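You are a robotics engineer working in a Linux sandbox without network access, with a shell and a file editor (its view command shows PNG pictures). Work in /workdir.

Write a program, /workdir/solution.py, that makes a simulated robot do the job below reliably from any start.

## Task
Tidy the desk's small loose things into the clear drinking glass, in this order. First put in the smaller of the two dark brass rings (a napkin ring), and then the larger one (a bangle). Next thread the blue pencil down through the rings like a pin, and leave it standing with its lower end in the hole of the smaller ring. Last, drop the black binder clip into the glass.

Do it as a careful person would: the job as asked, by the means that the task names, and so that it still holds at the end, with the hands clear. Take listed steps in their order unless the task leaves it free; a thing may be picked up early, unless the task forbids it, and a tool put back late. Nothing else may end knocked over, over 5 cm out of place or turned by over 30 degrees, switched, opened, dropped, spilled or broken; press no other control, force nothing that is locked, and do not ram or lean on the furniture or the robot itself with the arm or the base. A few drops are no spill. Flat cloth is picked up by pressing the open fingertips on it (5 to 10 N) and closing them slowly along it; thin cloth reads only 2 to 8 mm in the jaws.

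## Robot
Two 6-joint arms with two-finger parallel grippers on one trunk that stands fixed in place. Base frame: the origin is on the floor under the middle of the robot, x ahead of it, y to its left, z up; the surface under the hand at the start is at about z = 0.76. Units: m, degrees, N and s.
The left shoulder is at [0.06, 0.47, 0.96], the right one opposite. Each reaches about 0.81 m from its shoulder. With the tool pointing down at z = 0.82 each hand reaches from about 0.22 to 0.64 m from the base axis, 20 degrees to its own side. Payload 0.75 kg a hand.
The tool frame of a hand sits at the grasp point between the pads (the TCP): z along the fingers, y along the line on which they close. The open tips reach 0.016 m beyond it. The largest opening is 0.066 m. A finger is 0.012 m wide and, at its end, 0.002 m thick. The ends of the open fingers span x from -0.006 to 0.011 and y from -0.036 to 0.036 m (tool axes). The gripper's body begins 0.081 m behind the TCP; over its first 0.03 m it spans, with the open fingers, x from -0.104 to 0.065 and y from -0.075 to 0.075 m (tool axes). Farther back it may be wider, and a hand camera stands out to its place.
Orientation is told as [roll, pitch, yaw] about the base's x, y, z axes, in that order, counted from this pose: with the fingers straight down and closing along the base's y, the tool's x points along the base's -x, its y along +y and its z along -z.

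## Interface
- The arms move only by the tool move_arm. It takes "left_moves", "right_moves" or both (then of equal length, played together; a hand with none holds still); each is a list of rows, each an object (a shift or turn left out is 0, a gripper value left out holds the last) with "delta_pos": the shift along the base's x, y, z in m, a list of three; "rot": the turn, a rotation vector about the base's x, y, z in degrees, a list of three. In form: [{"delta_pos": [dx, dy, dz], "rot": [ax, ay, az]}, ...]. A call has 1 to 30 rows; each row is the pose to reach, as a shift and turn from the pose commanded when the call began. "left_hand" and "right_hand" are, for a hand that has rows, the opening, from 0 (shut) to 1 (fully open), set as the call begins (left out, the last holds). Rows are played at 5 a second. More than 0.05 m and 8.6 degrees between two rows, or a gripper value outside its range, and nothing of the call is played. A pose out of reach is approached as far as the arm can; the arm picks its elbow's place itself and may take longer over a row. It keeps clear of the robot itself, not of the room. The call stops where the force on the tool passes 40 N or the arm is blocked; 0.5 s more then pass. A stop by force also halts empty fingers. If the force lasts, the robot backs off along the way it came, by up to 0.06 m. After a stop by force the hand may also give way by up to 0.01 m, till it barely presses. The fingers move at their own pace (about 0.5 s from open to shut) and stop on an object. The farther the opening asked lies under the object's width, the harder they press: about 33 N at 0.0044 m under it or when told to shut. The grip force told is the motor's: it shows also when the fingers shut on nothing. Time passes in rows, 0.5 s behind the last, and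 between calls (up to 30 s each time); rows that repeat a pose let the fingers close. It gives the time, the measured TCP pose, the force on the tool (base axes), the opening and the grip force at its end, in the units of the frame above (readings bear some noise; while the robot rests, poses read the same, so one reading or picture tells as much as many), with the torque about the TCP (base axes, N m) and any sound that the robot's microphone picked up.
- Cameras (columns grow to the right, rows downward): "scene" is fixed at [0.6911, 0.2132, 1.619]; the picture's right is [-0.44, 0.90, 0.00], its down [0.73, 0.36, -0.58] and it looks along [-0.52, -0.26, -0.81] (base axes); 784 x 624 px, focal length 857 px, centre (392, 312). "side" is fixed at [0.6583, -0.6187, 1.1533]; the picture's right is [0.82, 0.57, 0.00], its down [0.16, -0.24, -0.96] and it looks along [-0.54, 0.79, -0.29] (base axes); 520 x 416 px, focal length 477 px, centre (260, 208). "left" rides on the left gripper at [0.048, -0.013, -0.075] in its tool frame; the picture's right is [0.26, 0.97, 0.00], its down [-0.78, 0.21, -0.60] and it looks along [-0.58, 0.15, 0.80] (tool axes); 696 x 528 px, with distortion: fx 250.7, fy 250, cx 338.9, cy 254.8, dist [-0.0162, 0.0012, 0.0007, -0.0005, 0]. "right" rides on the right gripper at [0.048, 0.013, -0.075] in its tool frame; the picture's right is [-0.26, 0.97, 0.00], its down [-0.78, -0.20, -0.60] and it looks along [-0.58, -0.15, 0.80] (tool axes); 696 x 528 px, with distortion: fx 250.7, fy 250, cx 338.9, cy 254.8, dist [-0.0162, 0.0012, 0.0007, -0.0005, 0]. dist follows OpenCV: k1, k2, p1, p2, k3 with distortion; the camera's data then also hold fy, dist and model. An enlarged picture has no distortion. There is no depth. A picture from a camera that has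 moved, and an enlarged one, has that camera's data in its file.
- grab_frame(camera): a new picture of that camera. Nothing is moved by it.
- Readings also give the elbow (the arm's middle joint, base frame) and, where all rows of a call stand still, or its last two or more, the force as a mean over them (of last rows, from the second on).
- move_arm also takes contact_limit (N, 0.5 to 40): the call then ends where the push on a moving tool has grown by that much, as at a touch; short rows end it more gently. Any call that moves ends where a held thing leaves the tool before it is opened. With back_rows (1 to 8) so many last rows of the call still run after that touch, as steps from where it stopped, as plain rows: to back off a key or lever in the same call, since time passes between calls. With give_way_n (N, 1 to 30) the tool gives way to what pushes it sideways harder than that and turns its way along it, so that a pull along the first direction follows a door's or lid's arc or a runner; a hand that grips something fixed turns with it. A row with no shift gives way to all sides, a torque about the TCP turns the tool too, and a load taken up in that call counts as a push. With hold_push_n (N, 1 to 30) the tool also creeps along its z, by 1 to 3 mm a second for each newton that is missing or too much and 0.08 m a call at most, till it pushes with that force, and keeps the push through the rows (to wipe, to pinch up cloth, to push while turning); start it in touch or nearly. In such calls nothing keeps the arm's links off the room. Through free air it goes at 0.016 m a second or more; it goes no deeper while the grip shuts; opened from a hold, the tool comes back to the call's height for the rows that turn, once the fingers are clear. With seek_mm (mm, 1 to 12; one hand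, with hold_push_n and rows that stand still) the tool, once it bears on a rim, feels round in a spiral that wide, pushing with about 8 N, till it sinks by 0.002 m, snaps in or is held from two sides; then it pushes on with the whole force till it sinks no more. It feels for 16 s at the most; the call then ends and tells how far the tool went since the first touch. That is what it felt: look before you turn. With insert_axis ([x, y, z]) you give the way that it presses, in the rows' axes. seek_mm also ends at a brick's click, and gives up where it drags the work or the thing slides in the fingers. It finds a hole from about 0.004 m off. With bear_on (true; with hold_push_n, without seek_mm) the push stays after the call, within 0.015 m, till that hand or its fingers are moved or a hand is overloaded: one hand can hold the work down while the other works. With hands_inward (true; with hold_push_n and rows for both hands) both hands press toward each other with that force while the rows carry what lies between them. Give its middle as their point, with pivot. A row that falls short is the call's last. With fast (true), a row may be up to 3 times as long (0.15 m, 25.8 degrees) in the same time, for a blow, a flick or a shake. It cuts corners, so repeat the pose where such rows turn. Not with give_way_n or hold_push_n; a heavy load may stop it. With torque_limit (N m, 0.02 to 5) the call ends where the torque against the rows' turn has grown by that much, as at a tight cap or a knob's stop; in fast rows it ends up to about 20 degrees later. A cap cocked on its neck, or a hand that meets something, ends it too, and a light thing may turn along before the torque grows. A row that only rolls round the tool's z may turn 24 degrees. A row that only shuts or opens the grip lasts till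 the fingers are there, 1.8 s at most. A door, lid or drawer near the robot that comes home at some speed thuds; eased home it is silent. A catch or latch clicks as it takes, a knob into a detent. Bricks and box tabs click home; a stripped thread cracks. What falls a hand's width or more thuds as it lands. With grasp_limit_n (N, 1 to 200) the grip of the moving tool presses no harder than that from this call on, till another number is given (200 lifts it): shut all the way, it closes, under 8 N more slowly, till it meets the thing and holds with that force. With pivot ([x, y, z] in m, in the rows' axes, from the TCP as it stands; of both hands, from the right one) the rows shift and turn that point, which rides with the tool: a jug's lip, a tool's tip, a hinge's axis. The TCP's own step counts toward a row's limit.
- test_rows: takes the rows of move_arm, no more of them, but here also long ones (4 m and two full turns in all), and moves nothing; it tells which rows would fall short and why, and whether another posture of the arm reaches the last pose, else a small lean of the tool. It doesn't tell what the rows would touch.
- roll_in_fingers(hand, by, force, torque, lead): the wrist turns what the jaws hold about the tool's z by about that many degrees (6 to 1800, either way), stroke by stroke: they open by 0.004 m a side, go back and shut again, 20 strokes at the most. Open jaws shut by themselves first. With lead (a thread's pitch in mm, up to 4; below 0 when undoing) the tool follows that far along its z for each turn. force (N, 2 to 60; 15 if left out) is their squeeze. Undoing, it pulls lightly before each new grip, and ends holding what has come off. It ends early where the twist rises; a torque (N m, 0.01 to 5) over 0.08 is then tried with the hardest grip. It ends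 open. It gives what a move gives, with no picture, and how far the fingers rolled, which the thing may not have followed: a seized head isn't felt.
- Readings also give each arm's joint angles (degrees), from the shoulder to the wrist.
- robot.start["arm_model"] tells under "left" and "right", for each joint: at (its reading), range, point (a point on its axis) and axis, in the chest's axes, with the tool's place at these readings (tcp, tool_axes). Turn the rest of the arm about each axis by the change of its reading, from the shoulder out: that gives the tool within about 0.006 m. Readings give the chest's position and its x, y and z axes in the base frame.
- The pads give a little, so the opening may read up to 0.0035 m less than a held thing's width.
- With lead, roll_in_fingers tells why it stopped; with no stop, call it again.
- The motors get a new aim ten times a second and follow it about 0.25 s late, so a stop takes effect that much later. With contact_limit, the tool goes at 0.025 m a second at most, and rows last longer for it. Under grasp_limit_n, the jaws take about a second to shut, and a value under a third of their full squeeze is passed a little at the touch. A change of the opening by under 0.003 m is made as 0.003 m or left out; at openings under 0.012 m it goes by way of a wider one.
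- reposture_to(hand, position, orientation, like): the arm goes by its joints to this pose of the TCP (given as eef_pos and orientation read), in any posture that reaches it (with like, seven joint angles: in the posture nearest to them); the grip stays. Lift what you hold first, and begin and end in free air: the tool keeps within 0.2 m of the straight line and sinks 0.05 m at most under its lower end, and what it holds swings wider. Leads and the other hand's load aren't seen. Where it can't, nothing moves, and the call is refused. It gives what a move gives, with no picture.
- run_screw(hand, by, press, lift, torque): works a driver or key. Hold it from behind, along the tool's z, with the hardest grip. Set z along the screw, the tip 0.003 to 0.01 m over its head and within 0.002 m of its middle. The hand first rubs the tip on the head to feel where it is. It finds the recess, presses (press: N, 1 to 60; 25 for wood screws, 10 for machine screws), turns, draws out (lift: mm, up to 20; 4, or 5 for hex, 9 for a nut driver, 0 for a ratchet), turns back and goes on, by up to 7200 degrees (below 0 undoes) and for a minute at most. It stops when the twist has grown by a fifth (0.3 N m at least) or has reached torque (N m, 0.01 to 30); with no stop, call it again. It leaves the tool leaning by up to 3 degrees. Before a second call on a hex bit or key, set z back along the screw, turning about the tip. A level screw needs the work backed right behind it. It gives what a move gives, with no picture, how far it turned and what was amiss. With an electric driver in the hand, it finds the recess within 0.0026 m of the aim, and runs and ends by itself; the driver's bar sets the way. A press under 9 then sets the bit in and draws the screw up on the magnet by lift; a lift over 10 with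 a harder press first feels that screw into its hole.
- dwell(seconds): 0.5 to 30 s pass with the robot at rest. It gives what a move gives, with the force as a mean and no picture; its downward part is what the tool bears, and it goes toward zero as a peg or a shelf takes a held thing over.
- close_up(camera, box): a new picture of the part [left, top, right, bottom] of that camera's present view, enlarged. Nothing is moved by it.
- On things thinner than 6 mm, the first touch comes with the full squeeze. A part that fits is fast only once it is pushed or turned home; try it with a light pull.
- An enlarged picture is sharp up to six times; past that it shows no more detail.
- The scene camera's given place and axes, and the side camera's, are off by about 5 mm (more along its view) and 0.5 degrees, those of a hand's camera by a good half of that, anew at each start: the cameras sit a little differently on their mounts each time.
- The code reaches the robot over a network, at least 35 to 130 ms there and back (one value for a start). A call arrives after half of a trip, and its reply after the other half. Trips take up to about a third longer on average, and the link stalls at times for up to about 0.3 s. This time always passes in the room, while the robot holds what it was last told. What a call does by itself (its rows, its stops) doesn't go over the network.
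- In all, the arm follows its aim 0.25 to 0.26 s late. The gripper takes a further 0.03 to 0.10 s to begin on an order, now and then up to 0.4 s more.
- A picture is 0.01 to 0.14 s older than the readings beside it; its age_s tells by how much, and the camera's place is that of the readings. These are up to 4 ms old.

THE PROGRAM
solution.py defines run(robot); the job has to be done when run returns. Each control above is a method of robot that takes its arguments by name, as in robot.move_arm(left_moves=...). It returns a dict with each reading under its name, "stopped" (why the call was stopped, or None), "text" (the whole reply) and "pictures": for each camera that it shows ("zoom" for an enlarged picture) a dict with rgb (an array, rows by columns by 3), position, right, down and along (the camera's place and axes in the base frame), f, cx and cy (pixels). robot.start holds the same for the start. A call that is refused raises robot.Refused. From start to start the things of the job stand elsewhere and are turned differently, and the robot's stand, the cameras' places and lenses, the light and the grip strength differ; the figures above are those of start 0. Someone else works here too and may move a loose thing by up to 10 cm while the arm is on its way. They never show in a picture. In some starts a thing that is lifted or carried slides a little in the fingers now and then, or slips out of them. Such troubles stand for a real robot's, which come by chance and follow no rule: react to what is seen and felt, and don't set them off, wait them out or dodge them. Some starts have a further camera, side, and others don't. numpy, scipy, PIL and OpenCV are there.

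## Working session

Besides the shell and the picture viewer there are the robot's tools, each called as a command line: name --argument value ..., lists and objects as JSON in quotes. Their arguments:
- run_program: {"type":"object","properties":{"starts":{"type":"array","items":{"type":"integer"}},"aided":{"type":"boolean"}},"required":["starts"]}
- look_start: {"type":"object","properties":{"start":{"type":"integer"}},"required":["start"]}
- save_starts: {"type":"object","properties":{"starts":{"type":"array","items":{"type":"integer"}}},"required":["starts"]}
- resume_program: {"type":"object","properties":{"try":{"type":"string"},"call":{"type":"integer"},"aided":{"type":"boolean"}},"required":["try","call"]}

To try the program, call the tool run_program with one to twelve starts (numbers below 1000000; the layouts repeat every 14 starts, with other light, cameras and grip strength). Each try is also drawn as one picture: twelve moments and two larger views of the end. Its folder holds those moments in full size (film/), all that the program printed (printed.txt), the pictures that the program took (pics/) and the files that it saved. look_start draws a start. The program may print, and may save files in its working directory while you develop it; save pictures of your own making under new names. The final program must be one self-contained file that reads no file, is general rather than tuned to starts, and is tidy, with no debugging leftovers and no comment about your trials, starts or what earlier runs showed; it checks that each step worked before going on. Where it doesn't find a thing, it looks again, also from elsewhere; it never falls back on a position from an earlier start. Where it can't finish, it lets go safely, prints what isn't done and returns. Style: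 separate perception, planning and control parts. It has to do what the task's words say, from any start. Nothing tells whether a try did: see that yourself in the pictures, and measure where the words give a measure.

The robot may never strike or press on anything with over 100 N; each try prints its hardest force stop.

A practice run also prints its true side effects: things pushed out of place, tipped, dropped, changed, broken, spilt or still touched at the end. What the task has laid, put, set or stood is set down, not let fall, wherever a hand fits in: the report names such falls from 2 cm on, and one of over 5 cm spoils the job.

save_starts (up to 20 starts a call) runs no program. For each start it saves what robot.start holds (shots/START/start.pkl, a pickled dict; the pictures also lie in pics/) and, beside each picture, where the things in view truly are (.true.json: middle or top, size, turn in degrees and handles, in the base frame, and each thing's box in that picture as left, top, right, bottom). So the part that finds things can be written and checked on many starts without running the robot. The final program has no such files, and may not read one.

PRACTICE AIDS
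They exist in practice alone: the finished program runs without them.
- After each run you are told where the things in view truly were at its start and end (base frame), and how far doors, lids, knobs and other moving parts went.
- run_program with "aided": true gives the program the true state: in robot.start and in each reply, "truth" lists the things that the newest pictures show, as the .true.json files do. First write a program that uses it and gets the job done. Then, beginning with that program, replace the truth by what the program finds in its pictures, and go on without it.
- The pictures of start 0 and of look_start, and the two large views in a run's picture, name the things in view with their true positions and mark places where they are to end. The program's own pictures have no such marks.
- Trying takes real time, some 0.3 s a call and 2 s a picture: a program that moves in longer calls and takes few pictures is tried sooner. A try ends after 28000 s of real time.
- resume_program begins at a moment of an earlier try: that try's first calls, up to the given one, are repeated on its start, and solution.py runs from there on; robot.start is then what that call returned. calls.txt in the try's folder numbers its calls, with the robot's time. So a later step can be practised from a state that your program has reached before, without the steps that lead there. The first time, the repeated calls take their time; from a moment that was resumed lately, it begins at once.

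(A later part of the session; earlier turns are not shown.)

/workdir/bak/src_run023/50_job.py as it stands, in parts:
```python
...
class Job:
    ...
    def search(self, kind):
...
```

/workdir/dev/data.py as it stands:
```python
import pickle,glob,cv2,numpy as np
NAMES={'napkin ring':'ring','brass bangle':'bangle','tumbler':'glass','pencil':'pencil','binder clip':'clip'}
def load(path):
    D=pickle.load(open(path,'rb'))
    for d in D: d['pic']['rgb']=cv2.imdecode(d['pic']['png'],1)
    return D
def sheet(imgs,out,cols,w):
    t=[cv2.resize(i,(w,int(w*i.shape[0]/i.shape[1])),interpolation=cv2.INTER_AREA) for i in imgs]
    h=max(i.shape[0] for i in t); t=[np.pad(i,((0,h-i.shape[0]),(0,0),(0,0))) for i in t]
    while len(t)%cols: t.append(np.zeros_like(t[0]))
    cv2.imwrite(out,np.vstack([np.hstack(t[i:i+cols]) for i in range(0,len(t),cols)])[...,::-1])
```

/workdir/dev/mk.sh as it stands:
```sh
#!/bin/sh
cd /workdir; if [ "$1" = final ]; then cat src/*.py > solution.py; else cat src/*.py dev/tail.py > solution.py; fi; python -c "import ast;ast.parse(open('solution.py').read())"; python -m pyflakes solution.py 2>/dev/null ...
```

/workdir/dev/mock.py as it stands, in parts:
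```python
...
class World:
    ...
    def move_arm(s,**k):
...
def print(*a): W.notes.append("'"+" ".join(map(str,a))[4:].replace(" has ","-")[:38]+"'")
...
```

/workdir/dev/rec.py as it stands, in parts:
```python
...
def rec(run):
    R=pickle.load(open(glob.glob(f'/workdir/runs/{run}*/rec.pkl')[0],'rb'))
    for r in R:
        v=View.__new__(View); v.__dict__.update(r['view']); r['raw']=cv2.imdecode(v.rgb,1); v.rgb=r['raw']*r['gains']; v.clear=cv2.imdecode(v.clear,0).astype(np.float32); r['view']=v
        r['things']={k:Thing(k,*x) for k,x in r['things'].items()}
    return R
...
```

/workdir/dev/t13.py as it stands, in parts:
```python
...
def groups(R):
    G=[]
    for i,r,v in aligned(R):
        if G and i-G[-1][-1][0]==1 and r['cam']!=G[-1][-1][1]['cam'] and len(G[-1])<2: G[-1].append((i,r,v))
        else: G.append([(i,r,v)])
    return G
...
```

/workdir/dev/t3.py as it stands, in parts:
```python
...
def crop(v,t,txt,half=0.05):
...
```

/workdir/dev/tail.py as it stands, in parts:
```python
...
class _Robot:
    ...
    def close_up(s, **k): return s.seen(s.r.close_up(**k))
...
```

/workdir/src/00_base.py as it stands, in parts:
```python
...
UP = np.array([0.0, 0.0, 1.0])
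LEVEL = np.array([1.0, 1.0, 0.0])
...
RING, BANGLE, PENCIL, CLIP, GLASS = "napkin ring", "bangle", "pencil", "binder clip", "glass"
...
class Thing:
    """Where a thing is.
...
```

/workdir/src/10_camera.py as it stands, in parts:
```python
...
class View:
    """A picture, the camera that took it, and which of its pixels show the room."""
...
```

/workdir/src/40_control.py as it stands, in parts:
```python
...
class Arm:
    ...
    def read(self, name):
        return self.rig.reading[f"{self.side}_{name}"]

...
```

```bash
cd /workdir; for s in 61 67; do echo "== $s"; awk '/pick \[pencil\]/{p=1} p{print} /take \[Pick.*pencil/{exit}' runs/035_start$s/log.txt | grep -v "TEXT\|  pic\|glass_moved" | cut -c1-175; done
```

```text
== 61
 171.9 pick [pencil] -> Pick(left G(pencil p10 r0 b0.14 l0) yaw -31 c0.8 relay None) 
 182.9 travel [left [0.3338 0.1369 0.8867] yaw 329 p 10 0.0280] -> None | [0.3332 0.138  0.8849] gap 0.0281 F [-8. 10.  0.]
 182.9 thing [left pencil] -> <pencil [0.4767 0.0559 0.764 ] [ 0.87 -0.48 -0.  ] s0.82> 
 184.3 thing [left pencil] -> <pencil [0.4788 0.0556 0.764 ] [ 0.88 -0.48 -0.  ] s0.78> 
 185.7    low [0.3553 0.1228 0.7986] F [-9. 10.  3.] lag [-0.09  1.89 -2.24  1.18  0.35 -1.19] slack [ 1.  1. -1.  1. -1. -1.]
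 188.2 trim [[0.356  0.1228 0.8004]] -> None | [0.3567 0.1231 0.8001] gap 0.0281 F [-10.  11.   3.]
 189.2    low [0.356  0.1227 0.7882] F [ 2. -1.  5.] lag [-0.46  1.63 -0.97  1.18  0.11 -1.25] slack [-1.  1.  1.  1. -1. -1.]
 190.0    low [0.355  0.1225 0.7844] F [ 1. -1.  4.] lag [-0.36  1.63 -1.01  1.1  -0.06 -1.08] slack [-1.  1.  1.  1. -1. -1.]
 190.8    low [0.355  0.1225 0.7796] F [-0.  1.  6.] lag [-0.31  1.55 -0.98  1.13 -0.1  -1.09] slack [-0.8  1.   1.   1.  -1.  -1. ]
 191.7    low [0.3553 0.1224 0.7787] F [ 2. -3. 15.] lag [-0.25  1.99 -0.98  1.15 -0.34 -1.09] slack [-0.5  1.   1.   1.  -1.  -1. ]
 192.5    low [0.3553 0.1224 0.7788] F [-1. -0.  0.] lag [-0.35  0.56 -1.27  1.07  0.22 -1.13] slack [0. 0. 0. 0. 0. 0.]
 192.5 feel [] -> True | [0.3553 0.1224 0.7788] gap 0.0281 F [-1. -0.  0.]
 193.3    low [0.3551 0.1234 0.7789] F [-6.  5. -4.] lag [-0.16  0.54 -1.92  1.07  0.62 -1.04] slack [ 0.9 -0.  -1.   0.   1.   0.9]
 194.1    low [0.3555 0.1233 0.7794] F [-6.  7. -2.] lag [-0.21  0.54 -2.11  0.97  0.83 -0.98] slack [ 1. -0. -1. -0.  1.  1.]
 194.9    low [0.3564 0.1227 0.7803] F [-7.  7. -3.] lag [-0.21  0.54 -1.96  0.96  0.66 -1.07] slack [ 1. -0. -1. -0.  1.  1.]
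 194.9 trim [[0.356  0.1228 0.78  ]] -> None | [0.3564 0.1227 0.7803] gap 0.0281 F [-7.  7. -3.]
 196.2 grip [0.0000] -> None | [0.357  0.1221 0.7817] gap 0.0056 F [-6.  8. -1.]
 197.5    low [0.357  0.1229 0.8103] F [-0.  0. -9.] lag [-0.31 -0.66 -1.62  0.97  0.15 -1.02] slack [ 1. -1. -1. -1.  1.  1.]
 197.5 take [Pick(left G(pencil p10 r0 b0.14 l0) yaw -31 c0.8 relay None)] -> None | [0.357  0.1229 0.8103] gap 0.0056 F [-0.  0. -9.]
== 67
 170.2 pick [pencil] -> Pick(left G(pencil p-10 r0 b0.035 l0) yaw 20 c9.5 relay Pose([0.42   0.1699 0.7775] yaw 90 p -10 cinf)) 
 183.2 travel [left [0.4    0.225  0.8859] yaw 20 p -10 0.0280] -> None | [0.3996 0.2233 0.8804] gap 0.0283 F [-14.   8.   0.]
 183.2 thing [left pencil] -> <pencil [0.4087 0.2296 0.764 ] [0.94 0.34 0.  ] s0.59> 
 184.6 thing [left pencil] -> <pencil [0.4095 0.2302 0.764 ] [0.94 0.34 0.  ] s0.57> 
 186.0    low [0.3801 0.2207 0.7979] F [ 3. -1.  6.] lag [-0.21  1.55 -1.28 -0.09  0.65  0.17] slack [-1.  1.  1. -1. -1.  1.]
 186.8    low [0.3801 0.2196 0.7977] F [-14.   9.   3.] lag [-0.09  1.25 -1.78 -0.05  0.76 -0.07] slack [-0.9  1.  -1.  -0.8  1.   0.4]
 187.6    low [0.3817 0.2184 0.7992] F [-15.   8.   2.] lag [ 0.19  1.24 -1.71  0.05  0.99  0.02] slack [ 0.4  1.  -1.  -0.3  1.   0.8]
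 188.4    low [0.3819 0.2201 0.7994] F [-9.  6.  1.] lag [ 0.21  1.13 -1.74  0.11  1.11  0.06] slack [ 1.  1. -1. -0.  1.  1.]
 188.4 trim [[0.3812 0.2199 0.7995]] -> None | [0.3819 0.2201 0.7994] gap 0.0283 F [-9.  6.  1.]
 189.4    low [0.3822 0.2211 0.7886] F [ 4. -2.  6.] lag [-0.04  1.4  -0.92 -0.14  0.34  0.11] slack [ 0.3  1.   1.  -1.  -1.   1. ]
 190.2    low [0.3824 0.2209 0.7843] F [ 4. -2.  6.] lag [-0.04  1.31 -0.97 -0.21  0.49  0.14] slack [ 0.3  1.   1.  -1.  -1.   1. ]
 191.0    low [0.3812 0.2211 0.7797] F [1. 0. 6.] lag [ 0.06  1.21 -0.91 -0.19  0.34  0.27] slack [ 0.3  1.   1.  -1.  -1.   1. ]
 191.8    low [0.3822 0.2207 0.7785] F [ 3. -1. 12.] lag [ 0.1   1.66 -1.02 -0.15  0.13  0.3 ] slack [ 0.5  1.   0.7 -1.  -1.   1. ]
 192.6    low [0.3821 0.2207 0.7785] F [ 9. -4.  2.] lag [-0.08  0.33 -1.32 -0.13  0.55  0.09] slack [0. 0. 0. 0. 0. 0.]
 192.6 feel [] -> True | [0.3821 0.2207 0.7785] gap 0.0280 F [ 9. -4.  2.]
 193.4    low [0.3819 0.2206 0.7786] F [-2.  3. -2.] lag [-0.21  0.32 -1.88 -0.26  1.15  0.13] slack [-1.  -0.  -1.  -0.2  1.  -1. ]
 194.2    low [0.3792 0.2191 0.7803] F [-10.   7.  -2.] lag [-0.11  0.31 -1.83 -0.09  0.77 -0.08] slack [-1.  -0.  -1.  -0.3  1.  -1. ]
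 194.9    low [0.3806 0.2186 0.7802] F [-2. -0.  1.] lag [ 0.32  0.32 -1.39  0.01  0.33  0.3 ] slack [ 1.  -0.  -0.1  0.2 -1.   0.7]
 194.9 trim [[0.3812 0.2199 0.7797]] -> None | [0.3806 0.2186 0.7802] gap 0.0283 F [-2. -0.  1.]
 196.1 grip [0.0000] -> None | [0.3815 0.2191 0.7802] gap 0.0053 F [-5.  2. -1.]
 197.3    low [0.38   0.22   0.8059] F [ -3.   2. -10.] lag [ 0.22 -1.25 -1.79 -0.    0.83 -0.12] slack [ 1. -1. -1.  1.  1. -1.]
 197.3 take [Pick(left G(pencil p-10 r0 b0.035 l0) yaw 20 c9.5 relay Pose([0.42   0.1699 0.7775] yaw 90 p -10 cinf))] -> None | [0.38   0.22   0.8059] gap 0.0053 F [ -3.   2. 
```

```bash
cd /workdir; grep -v move_arm runs/034_start67/calls.txt | tr '\n' ';' | cut -c1-1500; echo; ls runs/034_start67/pics/*.png | xargs -n1 basename | tr '\n' ' '
```

```text
3 3.2 s grab_frame;4 3.3 s grab_frame;5 3.4 s grab_frame;8 7.5 s grab_frame;9 7.6 s grab_frame;10 7.7 s grab_frame;15 46.7 s grab_frame;19 60.1 s grab_frame;21 61.7 s grab_frame;22 61.9 s grab_frame;40 82.0 s grab_frame;42 83.2 s grab_frame;47 86.9 s grab_frame;59 102.8 s close_up;60 103.2 s close_up;63 110.3 s grab_frame;66 118.5 s grab_frame;68 120.2 s grab_frame;69 120.3 s grab_frame;87 137.8 s grab_frame;89 139.0 s grab_frame;93 142.2 s grab_frame;95 143.2 s grab_frame;108 160.3 s close_up;109 161.5 s close_up;112 170.2 s grab_frame;115 188.5 s grab_frame;117 190.2 s grab_frame;118 190.5 s grab_frame;137 212.9 s grab_frame;140 231.0 s grab_frame;142 232.5 s grab_frame;143 232.7 s grab_frame;177 270.8 s grab_frame;180 283.4 s grab_frame;182 285.1 s grab_frame;183 285.4 s grab_frame;199 310.6 s close_up;200 311.6 s close_up;203 316.3 s close_up;204 317.9 s close_up;207 322.4 s close_up;208 323.7 s close_up;218 333.1 s close_up;219 334.7 s close_up;230 345.3 s close_up;231 346.8 s close_up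;237 360.3 s close_up;238 361.4 s close_up;241 371.2 s grab_frame;244 387.9 s grab_frame;246 389.9 s grab_frame;247 390.5 s grab_frame;265 413.3 s grab_frame;267 414.5 s grab_frame;272 418.3 s grab_frame;285 435.0 s grab_frame;288 445.1 s close_up;289 446.5 s close_up;294 460.6 s grab_frame;299 471.8 s grab_frame;304 483.9 s grab_frame;309 497.1 s grab_frame;313 507.4 s grab_frame;316 514.7 s grab_frame;320 524.0 s grab_frame;325 536.4 s grab_frame;

000_left.png 000_right.png 000_scene.png 000_side.png 003_scene.png 004_left.png 005_right.png 008_scene.png 009_left.png 010_right.png 017_scene.png 022_left.png 024_left.png 025_scene.png 046_left.png 048_left.png 054_left.png 068_zoom.png 069_zoom.png 073_scene.png 077_right.png 079_right.png 080_scene.png 100_right.png 102_right.png 106_right.png 108_right.png 123_zoom.png 124_zoom.png 129_scene.png 133_left.png 135_left.png 136_scene.png 157_scene.png 161_left.png 163_left.png 164_scene.png 200_scene.png 203_right.png 205_right.png 207_scene.png 224_zoom.png 225_zoom.png 228_zoom.png 229_zoom.png 233_zoom.png 234_zoom.png 244_zoom.png 245_zoom.png 257_zoom.png 258_zoom.png 265_zoom.png 266_zoom.png 269_scene.png 272_right.png 274_right.png 275_scene.png 294_right.png 296_right.png 301_right.png 315_scene.png 318_zoom.png 319_zoom.png 325_left.png 330_right.png 336_left.png 341_right.png 345_left.png 349_right.png 353_left.png 358_right.png 
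```

```bash
cd /workdir; sed -n 118,160p runs/034_start67/calls.txt | tr '\n' ';'; cat > solution.py <<'E'
def run(robot):
    r = robot.start
    print(r["left_eef_pos"], r["left_wrist_force"], r["left_finger_gap"], r["left_orientation"])
    robot.close_up(camera="left", box=[240, 120, 480, 300])
    for i in range(8):
        r = robot.move_arm(left_moves=[{"delta_pos": [0, 0, -0.004]}])
        print(r["left_eef_pos"], r["left_wrist_force"], r["left_finger_gap"])
        if r["left_wrist_force"][2] > 18: break
    robot.close_up(camera="left", box=[240, 120, 480, 300])
E
```

```text
118 190.5 s grab_frame;119 191.7 s move_arm;120 192.5 s move_arm;121 193.3 s move_arm;122 194.1 s move_arm;123 195.1 s move_arm;124 195.9 s move_arm;125 196.7 s move_arm;126 197.4 s move_arm;127 198.2 s move_arm;128 199.0 s move_arm;129 199.8 s move_arm;130 200.6 s move_arm;131 201.4 s move_arm;132 202.6 s move_arm;133 203.8 s move_arm;134 210.4 s move_arm;135 211.4 s move_arm;136 212.8 s move_arm;137 212.9 s grab_frame;138 229.5 s move_arm;139 230.9 s move_arm;140 231.0 s grab_frame;141 232.4 s move_arm;142 232.5 s grab_frame;143 232.7 s grab_frame;144 234.0 s move_arm;145 234.8 s move_arm;146 235.6 s move_arm;147 236.7 s move_arm;148 237.5 s move_arm;149 238.3 s move_arm;150 239.1 s move_arm;151 239.9 s move_arm;152 240.7 s move_arm;153 241.5 s move_arm;154 242.3 s move_arm;155 243.1 s move_arm;156 244.3 s move_arm;157 245.5 s move_arm;158 249.3 s move_arm;159 250.7 s move_arm;160 251.7 s move_arm;
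```

resume_program --try "034_start67" --call 132

```text
start 67: the program ran to its end; ended at 206 s after 6 calls; force stops 0; side effects: none; picture: runs/036_start67/film.png
truly, at the start (base frame, m): napkin ring middle [0.244, -0.046, 0.766], turned 95.0 degrees; tumbler middle [0.311, 0.097, 0.806], turned 107.0 degrees; brass bangle middle [0.439, -0.131, 0.766], turned 87.0 degrees; pencil middle [0.326, 0.197, 0.764], turned 21.0 degrees; binder clip middle [0.469, -0.027, 0.768], turned -43.0 degrees; lid middle [0.575, 0.13, 0.844], turned -90.0 degrees; lid middle [0.54, 0.07, 0.799], turned -90.0 degrees; vitamin bottle middle [0.575, 0.13, 0.804], turned -90.0 degrees; balm jar middle [0.54, 0.07, 0.781], turned -90.0 degrees; lid middle [0.67, 0.19, 0.879], turned -90.0 degrees; monitor middle [0.7, -0.115, 0.975], turned -88.0 degrees; letter middle [0.41, -0.345, 0.787], its own corners [[0.273, -0.268, 0.79], [0.301, -0.455, 0.77], [0.547, -0.422, 0.789], [0.518, -0.235, 0.766]], 100% lying open; stapled manual middle [0.425, -0.31, 0.763], turned -82.0 degrees; usb stick middle [0.54, -0.1, 0.764], turned -20.0 degrees; file folder middle [0.55, 0.402, 0.798], turned 58.0 degrees
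truly, at the end (base frame, m): napkin ring middle [0.314, 0.096, 0.778], turned -146.0 degrees; tumbler middle [0.311, 0.096, 0.806], turned 108.0 degrees; brass bangle middle [0.311, 0.096, 0.834], turned 133.0 degrees; pencil middle [0.423, 0.172, 0.764], turned 17.0 degrees; binder clip middle [0.469, -0.027, 0.768], turned -43.0 degrees; vitamin bottle middle [0.575, 0.13, 0.804], turned -90.0 degrees; balm jar middle [0.54, 0.07, 0.781], turned -90.0 degrees; lid middle [0.54, 0.07, 0.799], turned -90.0 degrees; lid middle [0.575, 0.13, 0.844], turned -90.0 degrees; stapled report middle [0.5, 0.42, 0.773], turned -70.0 degrees; file folder middle [0.51, 0.426, 0.781], turned 14.0 degrees; file folder middle [0.47, 0.45, 0.764], turned -30.0 degrees; file folder middle [0.55, 0.402, 0.798], turned 58.0 degrees; stapled report middle [0.54, 0.42, 0.79], turned -30.0 degrees; letter middle [0.55, 0.42, 0.803], its own corners [[0.374, 0.413, 0.803], [0.513, 0.248, 0.803], [0.726, 0.427, 0.803], [0.588, 0.592, 0.803]], 100% lying open; ink bottle middle [0.67, 0.19, 0.821], turned -90.0 degrees
truly, parts that move: monitor power key slides from 0 (shut) to 3 (open) mm: -0 at the start, -0 to -0 on the way, -0 at the end; keyboard enter key slides from 0 (shut) to 3 (open) mm: -0 at the start, -0 to -0 on the way, -0 at the end; keyboard print key slides from 0 (shut) to 3 (open) mm: -0 at the start, -0 to -0 on the way, -0 at the end
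[0.3738, 0.2187, 0.78] [-1.8, 1.4, -1.8] 0.0 [-0.7, -10.8, -158.0]
[0.3755, 0.2179, 0.7798] [-3.9, 2.9, 2.7] 0.0
[0.3768, 0.2172, 0.7799] [-9.8, 6.2, 4.4] 0.0
[0.3768, 0.2171, 0.778] [-10.0, 7.3, 10.4] 0.0
[0.377, 0.2171, 0.778] [-12.0, 9.0, 19.3] 0.0
```

```bash
cd /workdir; sh dev/mk.sh final; for f in dev/t*.py; do echo "$f: $(head -1 $f | cut -c1-100)"; done; cat dev/rec.py; grep -l "dark_lump" dev/*.py; for r in runs/02[3-9]_* runs/030_* runs/035_*; do [ -f $r/log.txt ] && echo "$r $(grep -E 'TRUE binder|fit_dark' $r/log.txt | awk '/TRUE/{t=$5" "$6" "$7} /fit_dark/{printf "T%s F%s | ", t, substr($0, index($0,"<binder")+8, 24) substr($0,length($0)-6)}')"; done | cut -c1-260
```

```text
dev/t1.py: exec(open('/workdir/dev/env.py').read())
dev/t10.py: exec(open('/workdir/dev/env.py').read())
dev/t11.py: __name__='x'
dev/t12.py: import sys,re; args=sys.argv[1:]; __name__='x'
dev/t13.py: import sys; args=sys.argv[1:]; __name__='x'
dev/t14.py: import sys; args0=sys.argv[1:]; sys.argv=sys.argv[:1]
dev/t15.py: import sys; args0=sys.argv[1:]; sys.argv=sys.argv[:1]
dev/t16.py: import sys; args0=sys.argv[1:]; sys.argv=sys.argv[:1]
dev/t17.py: import sys; args0=sys.argv[1:]; sys.argv=sys.argv[:1]
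dev/t18.py: # hover views: old rim fit against align with rings
dev/t19.py: # standing pencil on recorded inspection pairs
dev/t2.py: exec(open('/workdir/dev/env.py').read())
dev/t20.py: """bangle: true release height against outcome"""
dev/t21.py: """hover looks: error of the held thing's place relative to the rim, as seen against true"""
dev/t22.py: """bangle fits in the glass against the truth"""
dev/t23.py: """pencil's end against the ring: as measured and in truth"""
dev/t24.py: """free-air and contact forces in the felt steps"""
dev/t25.py: import sys; ARGS=sys.argv[1:]; __name__='x'
dev/t26.py: """pencil picks"""
dev/t27.py: """first rest of the bangle in the glass against the phases of its corners and of the glass"""
dev/t28.py: """every resting pose of the bangle in the glass: the width it needs against its depth"""
dev/t29.py: """collect hand pictures with the held bangle or napkin ring"""
dev/t3.py: exec(open('/workdir/dev/env.py').read())
dev/t30.py: exec(open('/workdir/dev/heldlib.py').read())
dev/t4.py: exec(open('/workdir/dev/env.py').read())
dev/t5.py: exec(open('/workdir/dev/env.py').read())
dev/t6.py: exec(open('/workdir/dev/env.py').read())
dev/t7.py: exec(open('/workdir/dev/env.py').read())
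dev/t8.py: exec(open('/workdir/dev/tp.py').read().split("if __name__")[0])
dev/t9.py: exec(open('/workdir/dev/rec.py').read().split("if __name__")[0])
dev/tail.py: 
dev/td.py: import sys,re
dev/tips.py: from feat import *
dev/tips2.py: exec(open('/workdir/dev/env.py').read())
dev/tp.py: exec(open('/workdir/dev/env.py').read())
exec(open('/workdir/dev/env.py').read())
def rec(run):
    R=pickle.load(open(glob.glob(f'/workdir/runs/{run}*/rec.pkl')[0],'rb'))
    for r in R:
        v=View.__new__(View); v.__dict__.update(r['view']); r['raw']=cv2.imdecode(v.rgb,1); v.rgb=r['raw']*r['gains']; v.clear=cv2.imdecode(v.clear,0).astype(np.float32); r['view']=v
        r['things']={k:Thing(k,*x) for k,x in r['things'].items()}
    return R
def crop(r,centre=None,half=0.08,draw=(),size=400,gain=1.0):
    v=r['view']; c=r['things'][GLASS].point if centre is None else centre
    p=v.project(c); h=half/v.grain(c)*(1.0 if r['cam'] in('scene','side') else 1.15); k=size/2/h
    im=cv2.warpAffine(np.clip(r['raw']*gain,0,255).astype(np.uint8),np.array([[k,0,size/2-k*p[0]],[0,k,size/2-k*p[1]]]),(size,size),flags=cv2.INTER_CUBIC)
    for t in draw:
        for q in v.project(t.spine()[0] if isinstance(t,Thing) else t): cv2.circle(im,tuple(((q-p)*k+size/2).round().astype(int).tolist()),1,(0,255,0),-1)
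    return im
if __name__=='__main__':
    R=rec(sys.argv[1]); ims=[]
    for i in map(int,sys.argv[2:]):
        r=R[i]; im=r['raw'].copy() if r['cam']!='scene' else crop(r,half=0.12,size=528); im=np.clip(im*1.4,0,255).astype(np.uint8); cv2.putText(im,f"{i} {r['cam']}",(5,22),0,0.8,(255,255,0),2); ims.append(im)
    sheet(ims,'/workdir/v/a.png',min(len(ims),3),520)
dev/t15.py
dev/tail.py
runs/023_start0 
runs/023_start2 
runs/023_start3 
runs/023_start4 
runs/023_start5 
runs/023_start6 
runs/024_start21 T[0.375, -0.041, 0.8] F[ 0.3826 -0.038   0.8126s0.46>  | 
runs/024_start22 T[0.464, 0.098, 0.851] F[0.4478 0.0934 0.8332] [s0.55>  | 
runs/024_start23 T[0.274, 0.085, 0.798] F[0.2654 0.0863 0.7989] [s0.55>  | 
runs/024_start24 T[0.416, 0.089, 0.799] F[0.4141 0.0502 0.7849] [s0.36>  | 
runs/024_start25 T[0.319, 0.089, 0.809] F[0.2971 0.0987 0.7746] [s0.58>  | 
runs/024_start26 T[0.318, 0.098, 0.813] F[0.3167 0.1054 0.829 ] [s0.83>  | 
runs/025_start27 T[0.376, 0.031, 0.793] F[0.3587 0.0239 0.808 ] [s0.68>  | 
runs/025_start28 T[0.403, 0.0, 0.8] F[0.3877 0.0199 0.835 ] [s0.50>  | 
runs/025_start29 T[0.3, 0.032, 0.799] F[0.3098 0.028  0.811 ] [s0.63>  | 
runs/025_start30 T[0.415, 0.059, 0.84] F[0.406  0.0553 0.832 ] [s0.80>  | 
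runs/025_start31 
runs/025_start32 T[0.308, 0.079, 0.805] F[0.3103 0.0711 0.811 ] [s0.46>  | 
runs/025_start33 T[0.432, -0.007, 0.823] F[ 0.4128 -0.0043  0.835 s0.88>  | 
runs/025_start34 
runs/025_start35 
runs/025_start36 T[0.457, 0.091, 0.791] F[0.4761 0.0914 0.79  ] [s0.58>  | 
runs/025_start37 T[0.276, 0.076, 0.81] F[0.2643 0.0839 0.835 ] [s0.78>  | 
runs/025_start38 
runs/026_start39 T[0.311, 0.079, 0.835] F[0.3048 0.1019 0.853 ] [s0.75>  | T[0.312, 0.071, 0.8] F[0.312 0.076 0.808] [0. s0.76>  | 
runs/026_start40 T[0.336, 0.095, 0.799] F[0.33   0.1126 0.802 ] [s0.41>  | 
runs/026_start41 T[0.364, 0.029, 0.798] F[0.3666 0.0071 0.79  ] [s0.66>  | 
runs/026_start42 T[0.392, 0.005, 0.85] F[0.3673 0.0029 0.844 ] [s0.56>  | T[0.39, 0.005, 0.842] F[0.3739 0.0121 0.832 ] [s0.46>  | 
runs/026_start43 T[0.335, 0.028, 0.809] F[0.3251 0.0329 0.835 ] [s0.59>  | 
runs/026_start44 T[0.581, -0.111, 0.768] F[0.3961 0.0569 0.835 ] [s0.23>  | T[0.428, 0.056, 0.808] F[0.4101 0.0359 0.817 ] [s0.43>  | 
runs/027_start40 
runs/028_start40 T[0.335, 0.09, 0.809] F[0.3215 0.1062 0.829 ] [s0.72>  | 
runs/029_start45 T[0.394, 0.079, 0.795] F[0.4042 0.0751 0.814 ] [s0.45>  | 
runs/029_start46 T[0.316, 0.095, 0.838] F[0.3079 0.0887 0.835 ] [s0.50>  | 
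runs/029_start47 T[0.425, -0.014, 0.795] F[ 0.431  -0.0127  0.784 s0.46>  | 
runs/029_start48 T[0.339, 0.084, 0.797] F[0.3259 0.0938 0.805 ] [s0.57>  | 
runs/029_start49 T[0.375, -0.029, 0.8] F[ 0.3599 -0.0257  0.82  s0.42>  | 
runs/029_start50 T[0.463, 0.096, 0.799] F[0.4551 0.1028 0.787 ] [s0.55>  | 
runs/030_start51 T[0.28, 0.086, 0.809] F[0.2741 0.082  0.832 ] [s0.64>  | 
runs/030_start52 T[0.419, 0.068, 0.799] F[0.411  0.0672 0.811 ] [s0.64>  | 
runs/030_start53 T[0.303, 0.089, 0.84] F[0.3193 0.0931 0.847 ] [s0.78>  | T[0.304, 0.09, 0.838] F[0.3211 0.0944 0.844 ] [s0.74>  | T[0.305, 0.089, 0.837] F[0.3211 0.0914 0.841 ] [s0.75>  | 
runs/030_start54 T[0.33, 0.098, 0.829] F[0.3386 0.0726 0.829 ] [s0.71>  | 
runs/030_start55 T[0.353, 0.02, 0.809] F[0.3533 0.0244 0.835 ] [s0.70>  | 
runs/030_start56 T[0.386, 0.017, 0.796] F[0.3778 0.0088 0.784 ] [s0.60>  | 
runs/035_start61 T[0.432, 0.003, 0.804] F[0.4347 0.0211 0.793 ] [s0.60>  | 
runs/035_start65 T[0.271, 0.08, 0.809] F[0.2381 0.0856 0.871 ] [s0.55>  | T[0.272, 0.08, 0.808] F[0.2673 0.0827 0.817 ] [s0.65>  | 
runs/035_start67 T[0.329, 0.087, 0.811] F[0.3323 0.0895 0.79  ] [s0.73>  | 
```

```bash
cd /workdir; python - <<'E'
from PIL import Image
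import numpy as np
runs=['031_start58','031_start60','031_start57','031_start61','034_start63','034_start67','030_start53','029_start46']
out=Image.new('RGB',(1200,4*260))
for k,r in enumerate(runs):
    im=Image.open(f'runs/{r}/film.png').convert('RGB'); a=np.array(im).astype(int)
    m=(a[...,1]>200)&(a[...,0]<60)&(a[...,2]<60); m[:600]=0; m[:,640:]=0
    ys,xs=np.nonzero(m)
    if len(xs)==0: print(r,'none'); continue
    x0=xs.min()-45; y0=int(ys.mean())-50
    out.paste(im.crop((x0,y0,x0+200,y0+86)).resize((600,258),Image.LANCZOS),((k%2)*600,(k//2)*260))
out.save('v/a.png')
E
```

```text
(no output)
```

View /workdir/v/a.png

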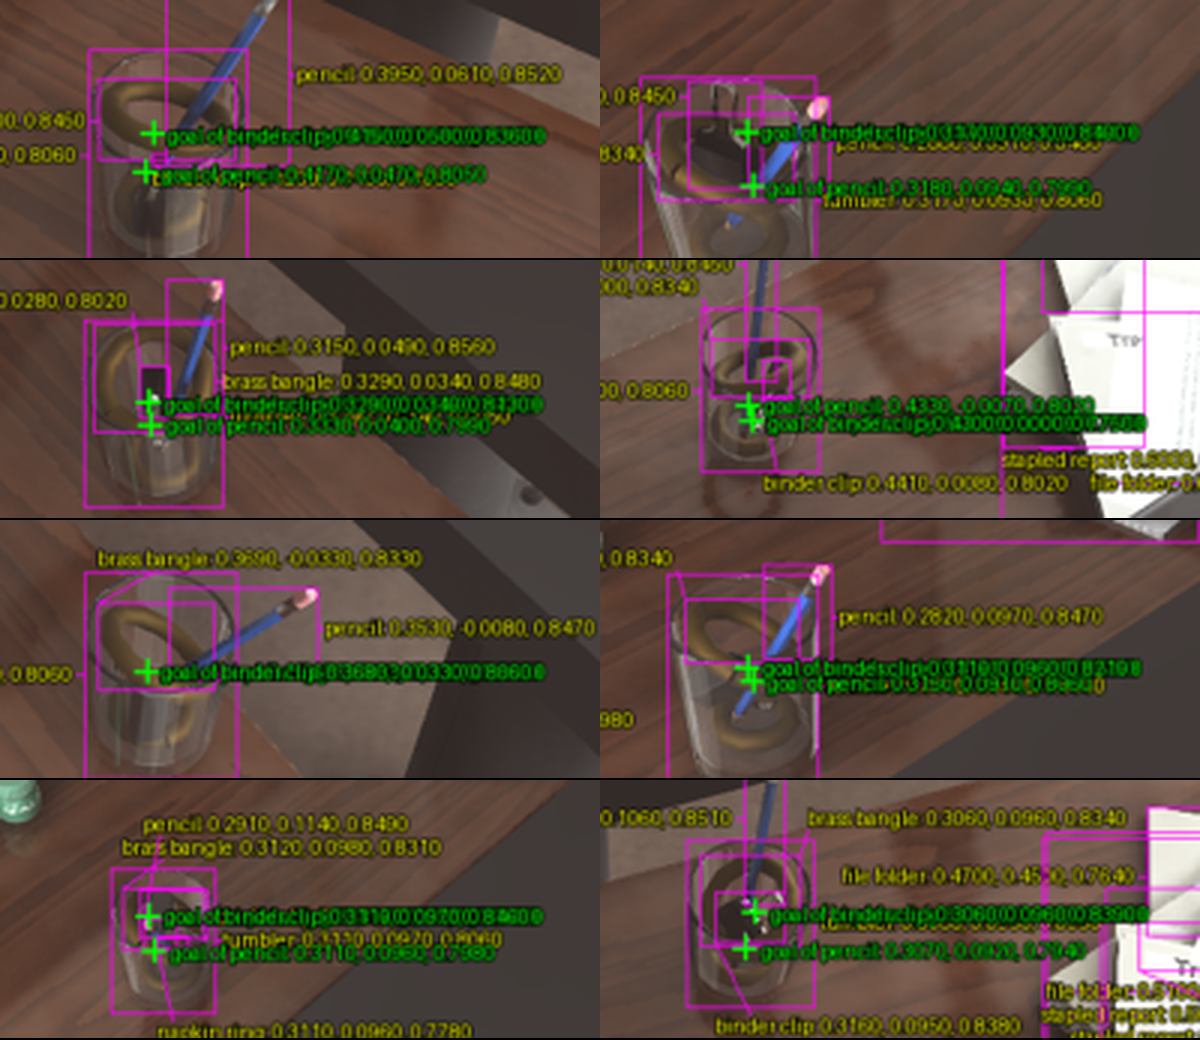

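```bash
cd /workdir; cat dev/env.py | head -30; cat > dev/t31.py <<'E'
"""collect the views in which the clip was sought in the glass"""
import sys; ARGS=sys.argv[1:]; __name__='x'
exec(open('/workdir/dev/rec.py').read().split("if __name__")[0])
import re, os
cases=[]
for d in sorted(glob.glob('/workdir/runs/0*')):
    if not os.path.exists(d+'/rec.pkl') or not os.path.exists(d+'/log.txt'): continue
    L=open(d+'/log.txt').read().split('\n')
    if not any('fit_dark' in l for l in L): continue
    R=rec(os.path.basename(d)+'/../'+os.path.basename(d)) if False else None
    R=pickle.load(open(d+'/rec.pkl','rb'))
    def load(i):
        r=dict(R[i]); v=View.__new__(View); v.__dict__.update(r['view'])
        if r['al'] is None: return None
        v.position,v.axes=r['al'][:2]; r['view']=dict(v.__dict__); return r
    pics=[]; groups=[]; truth={}
    for l in L:
        m=re.search(r'  pic (\d+) (\w+)',l)
        if m: pics.append((int(m[1]),m[2]))
        if ' inspect [' in l and '->' in l or 'fit_dark' in l:
            al=[i for i,c in pics if R[i]['al'] is not None and R[i]['al'][2]>0.27]
            sc=[i for i in al if R[i]['cam']=='scene'][-1:]; hd=[i for i in al if R[i]['cam']!='scene'][-1:]
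            if 'fit_dark' in l and groups:
                first=next((g for g in groups[::-1] if g[2]),None)
                cases.append(dict(name=os.path.basename(d),after=[load(i) for i in sc+hd],before=[load(i) for i in first[0]+first[1]]))
            if ' inspect [' in l: groups.append((sc,hd,'clip' not in l))
print(len(cases)); pickle.dump(cases,open('/workdir/dev/clips.pkl','wb'))
E
python dev/t31.py; ls -la dev/clips.pkl; cat > dev/cliplib.py <<'E'
import sys; ARGS=sys.argv[1:]; __name__='x'
exec(open('/workdir/dev/rec.py').read().split("if __name__")[0])
def thaw(r):
    r=dict(r); v=View.__new__(View); v.__dict__.update(r['view']); r['raw']=cv2.imdecode(v.rgb,1); v.rgb=r['raw']*r['gains']; v.clear=cv2.imdecode(v.clear,0).astype(np.float32); r['view']=v
    r['things']={k:Thing(k,*x) for k,x in r['things'].items()}; return r
CASES=pickle.load(open('/workdir/dev/clips.pkl','rb'))
def true_clip(c):
    t=c['after'][-1]['truth']; g=c['after'][-1]['things'][GLASS][0]
    return np.array(t['binder clip'][0])+(g-np.array(t['tumbler'][0]))*LEVEL
E
cat > dev/t32.py <<'E'
exec(open('/workdir/dev/cliplib.py').read())
ims=[]
for c in CASES[int(ARGS[0]):int(ARGS[1])]:
    p=true_clip(c)
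    for k,r in enumerate(map(thaw,[c['before'][0],c['after'][0],c['after'][1]])):
        im=crop(r,r['things'][GLASS].point-0.035*UP,0.065,[p[None]] if k else [],200,1.6)
        if k==0: cv2.putText(im,c['name'].replace('start','')+f' {p[2]:.3f}',(2,14),0,0.5,(255,255,0),1)
        ims.append(im)
sheet(ims,'/workdir/v/a.png',6,200)
E
python dev/t32.py 0 14
```

```text
import sys,glob,time; sys.path.insert(0,'/workdir/dev')
from data import *
for _f in sorted(glob.glob('/workdir/src/[0-4]*.py')): exec(compile(open(_f).read(),_f,'exec'))
np.set_printoptions(precision=4,suppress=True,linewidth=200)
def shotset(s):
    d=pickle.load(open(f'/workdir/shots/{s}/start.pkl','rb')); return d
def axes_of(d,side): return Rotation.from_euler('xyz',d[side+'_orientation'],degrees=True).as_matrix()@TOOL_DOWN
KIND={'napkin ring':RING,'brass bangle':BANGLE,'tumbler':GLASS,'pencil':PENCIL,'binder clip':CLIP}
def true_thing(t):
    k=KIND[t['name']]; c=np.array(t['centre'])
    if k==PENCIL: w=heading(t['yaw']); return Thing(k,c+w*0.086,w)
    if k==CLIP: w=heading(t['yaw']+90); return Thing(k,at_height(c-w*0.0155,REST_Z[k]),w)
    return Thing(k,at_height(c,REST_Z[k]))
def views_of(path):
    """calibrated views of a collection run"""
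    D=load(path); gains={d['cam']:white_balance(d['pic']['rgb']) for d in D if d['tag']=='start'}
    mount={}
    for side in('left','right'):
        mount[side]=fit_mount([Shot(side,View(d['pic'],gains[side]),d['tcp'],d['axes'],d['gap']) for d in D if d['cam']==side and d['tag'] in('start','near','far')])
    for d in D:
        v=View(d['pic'],gains[d['cam']])
        if d['cam'] in mount: v=v.moved(d['axes']@mount[d['cam']]); hide_fingers(v,d['tcp'],d['axes'],d['gap'])
        d['view']=v; d['true']={KIND[t['name']]:true_thing(t) for t in d['truth'] or [] if t['name'] in KIND}
    return D
class FakeRobot:
    def __init__(s,start): s.start=start
def offline(s):
    """rig, eyes and room from a collection run"""
    D=load(f'/workdir/runs/012_start{s}/data.pkl'); st=shotset(s%20)
    st['pictures']={d['cam']:d['pic'] for d in D if d['tag']=='start'}
39
-rw-r--r-- 1 agent agent 79768820 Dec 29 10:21 dev/clips.pkl
```

View /workdir/v/a.png

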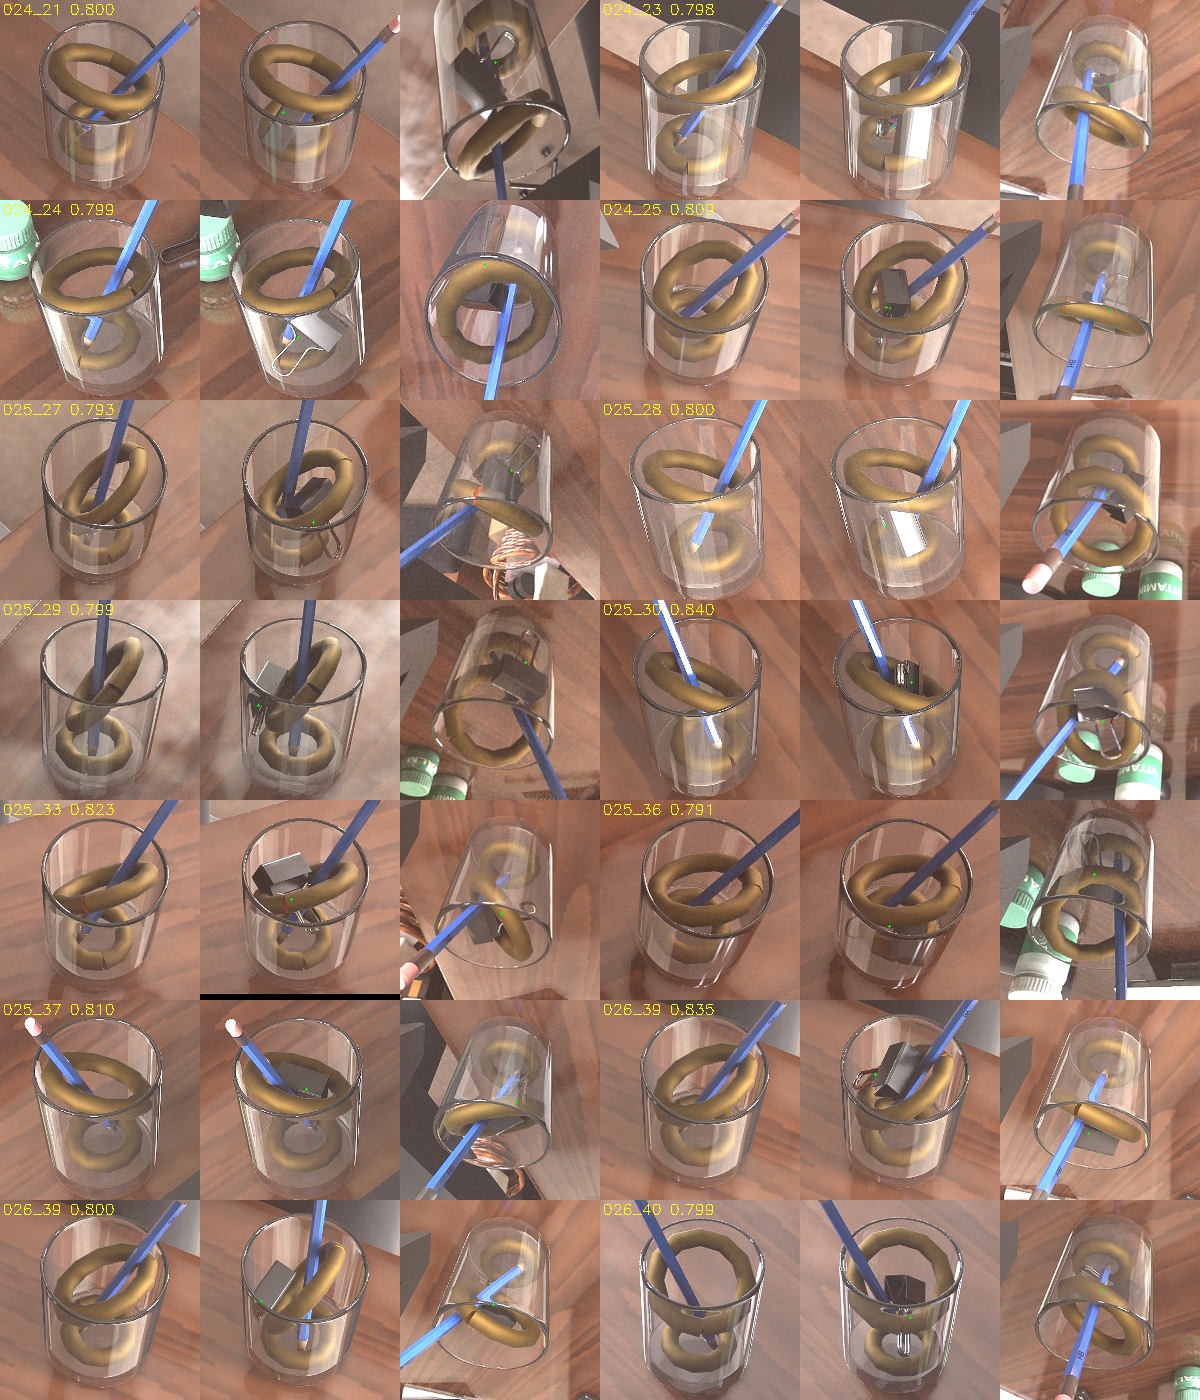

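```bash
cd /workdir; python dev/t32.py 14 28; cp v/a.png v/b.png; python dev/t32.py 28 42; for r in runs/02[5-9]_* runs/030_* runs/035_*; do [ -f $r/log.txt ] && echo "${r#runs/} $(grep -E 'release .*binder' $r/log.txt | tail -1 | sed 's/.*release//' | cut -c1-110) $(grep -E 'TRUE binder|fit_dark' $r/log.txt | awk '/TRUE/{t=$7} /fit_dark/{printf "%s ", t}')"; done
```

```text
025_start27  [left G(binder p-38 r180 b0.001 l0)] -> Pose([0.3486 0.0217 0.874 ] yaw 10 p 62 c4.1)  0.793] 
025_start28  [right G(binder p-20 r180 b0.001 l0)] -> Pose([ 0.3883 -0.0148  0.8737] yaw 100 p 60 c3.9)  0.8] 
025_start29  [right G(binder p0 r180 b0.001 l0)] -> Pose([0.3106 0.0293 0.8726] yaw 30 p 60 c6.1)  0.799] 
025_start30  [right G(binder p-10 r0 b0.001 l0)] -> Pose([0.3917 0.0528 0.8713] yaw 0 p 60 c8.9)  0.84] 
025_start31  
025_start32  [right G(binder p-20 r180 b0.001 l0)] -> Pose([0.3458 0.0807 0.8737] yaw 110 p 60 c3.4)  0.805] 
025_start33  [right G(binder p-30 r180 b0.001 l0)] -> Pose([0.4039 0.0003 0.8741] yaw 20 p 60 c4.2)  0.823] 
025_start34  
025_start35  
025_start36  [right G(binder p-30 r180 b0.001 l0)] -> Pose([0.4311 0.082  0.8758] yaw 20 p 50 c3.5)  0.791] 
025_start37  [right G(binder p-20 r180 b0.001 l0)] -> Pose([0.2794 0.0703 0.8737] yaw 120 p 60 c3.2)  0.81] 
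025_start38  
026_start39  [right G(binder p20 r0 b0.001 l0)] -> Pose([0.3104 0.0748 0.8704] yaw 270 p -40 c8.8)  0.835] 0.8] 
026_start40  [right G(binder p-10 r180 b0.001 l0)] -> Pose([0.3322 0.0875 0.8732] yaw 110 p 60 c3.4)  0.799] 
026_start41  [left G(binder p-10 r180 b0.001 l0)] -> Pose([0.3609 0.0275 0.8732] yaw 220 p 60 c3.1)  0.798] 
026_start42  [right G(binder p-38 r0 b0.001 l0)] -> Pose([ 0.3717 -0.0079  0.8754] yaw 80 p 42 c11.0)  0.85] 0.842] 
026_start43  [right G(binder p-10 r180 b0.001 l0)] -> Pose([0.3367 0.0323 0.8732] yaw 130 p 60 c4.5)  0.809] 
026_start44  [right G(binder p-30 r180 b0.001 l0)] -> Pose([0.419  0.0314 0.8741] yaw 100 p 60 c3.4)  0.768] 0.808] 
027_start40  
028_start40  [right G(binder p-20 r180 b0.001 l0)] -> Pose([0.3252 0.0927 0.8737] yaw 100 p 60 c1.9)  0.809] 
029_start45  [left G(binder p-20 r180 b0.001 l0)] -> Pose([0.3976 0.0885 0.8737] yaw 270 p 60 c3.7)  0.795] 
029_start46  [right G(binder p-30 r0 b0.001 l0)] -> Pose([0.3025 0.0806 0.8721] yaw 110 p 60 c7.2)  0.838] 
029_start47  [right G(binder p-30 r180 b0.001 l0)] -> Pose([ 0.4222 -0.0202  0.8741] yaw 80 p 60 c4.3)  0.795] 
029_start48  [right G(binder p-38 r180 b0.001 l0)] -> Pose([0.3291 0.0665 0.8759] yaw 100 p 52 c4.7)  0.797] 
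029_start49  [right G(binder p-20 r180 b0.001 l0)] -> Pose([ 0.3714 -0.0457  0.8737] yaw 120 p 60 c3.0)  0.8] 
029_start50  [right G(binder p-30 r180 b0.001 l0)] -> Pose([0.451  0.082  0.8758] yaw 80 p 50 c5.4)  0.799] 
030_start51  [right G(binder p-10 r180 b0.001 l0)] -> Pose([0.2784 0.0772 0.8732] yaw 130 p 60 c4.0)  0.809] 
030_start52  [right G(binder p-10 r180 b0.001 l0)] -> Pose([0.4289 0.0703 0.8732] yaw 90 p 60 c6.9)  0.799] 
030_start53  [right G(binder p20 r0 b0.001 l0)] -> Pose([0.3015 0.0787 0.8732] yaw 230 p -40 c9.8)  0.84] 0.838] 0.837] 
030_start54  [left G(binder p10 r180 b0.001 l0)] -> Pose([0.3555 0.0824 0.873 ] yaw 270 p 60 c11.5)  0.829] 
030_start55  [right G(binder p-20 r180 b0.001 l0)] -> Pose([0.3606 0.004  0.8737] yaw 100 p 60 c2.7)  0.809] 
030_start56  [right G(binder p-20 r180 b0.001 l0)] -> Pose([0.3896 0.0103 0.8752] yaw 350 p 50 c7.2)  0.796] 
035_start61  [right G(binder p0 r180 b0.001 l0)] -> Pose([ 0.4315 -0.0091  0.8726] yaw 120 p 60 c7.1)  0.804] 
035_start65  [right G(binder p-20 r180 b0.001 l0)] -> Pose([0.2651 0.0735 0.8737] yaw 110 p 60 c3.9)  0.809] 0.808] 
035_start67  [right G(binder p0 r0 b0.001 l0)] -> Pose([0.3144 0.0823 0.8709] yaw 120 p 60 c9.5)  0.811] 
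```

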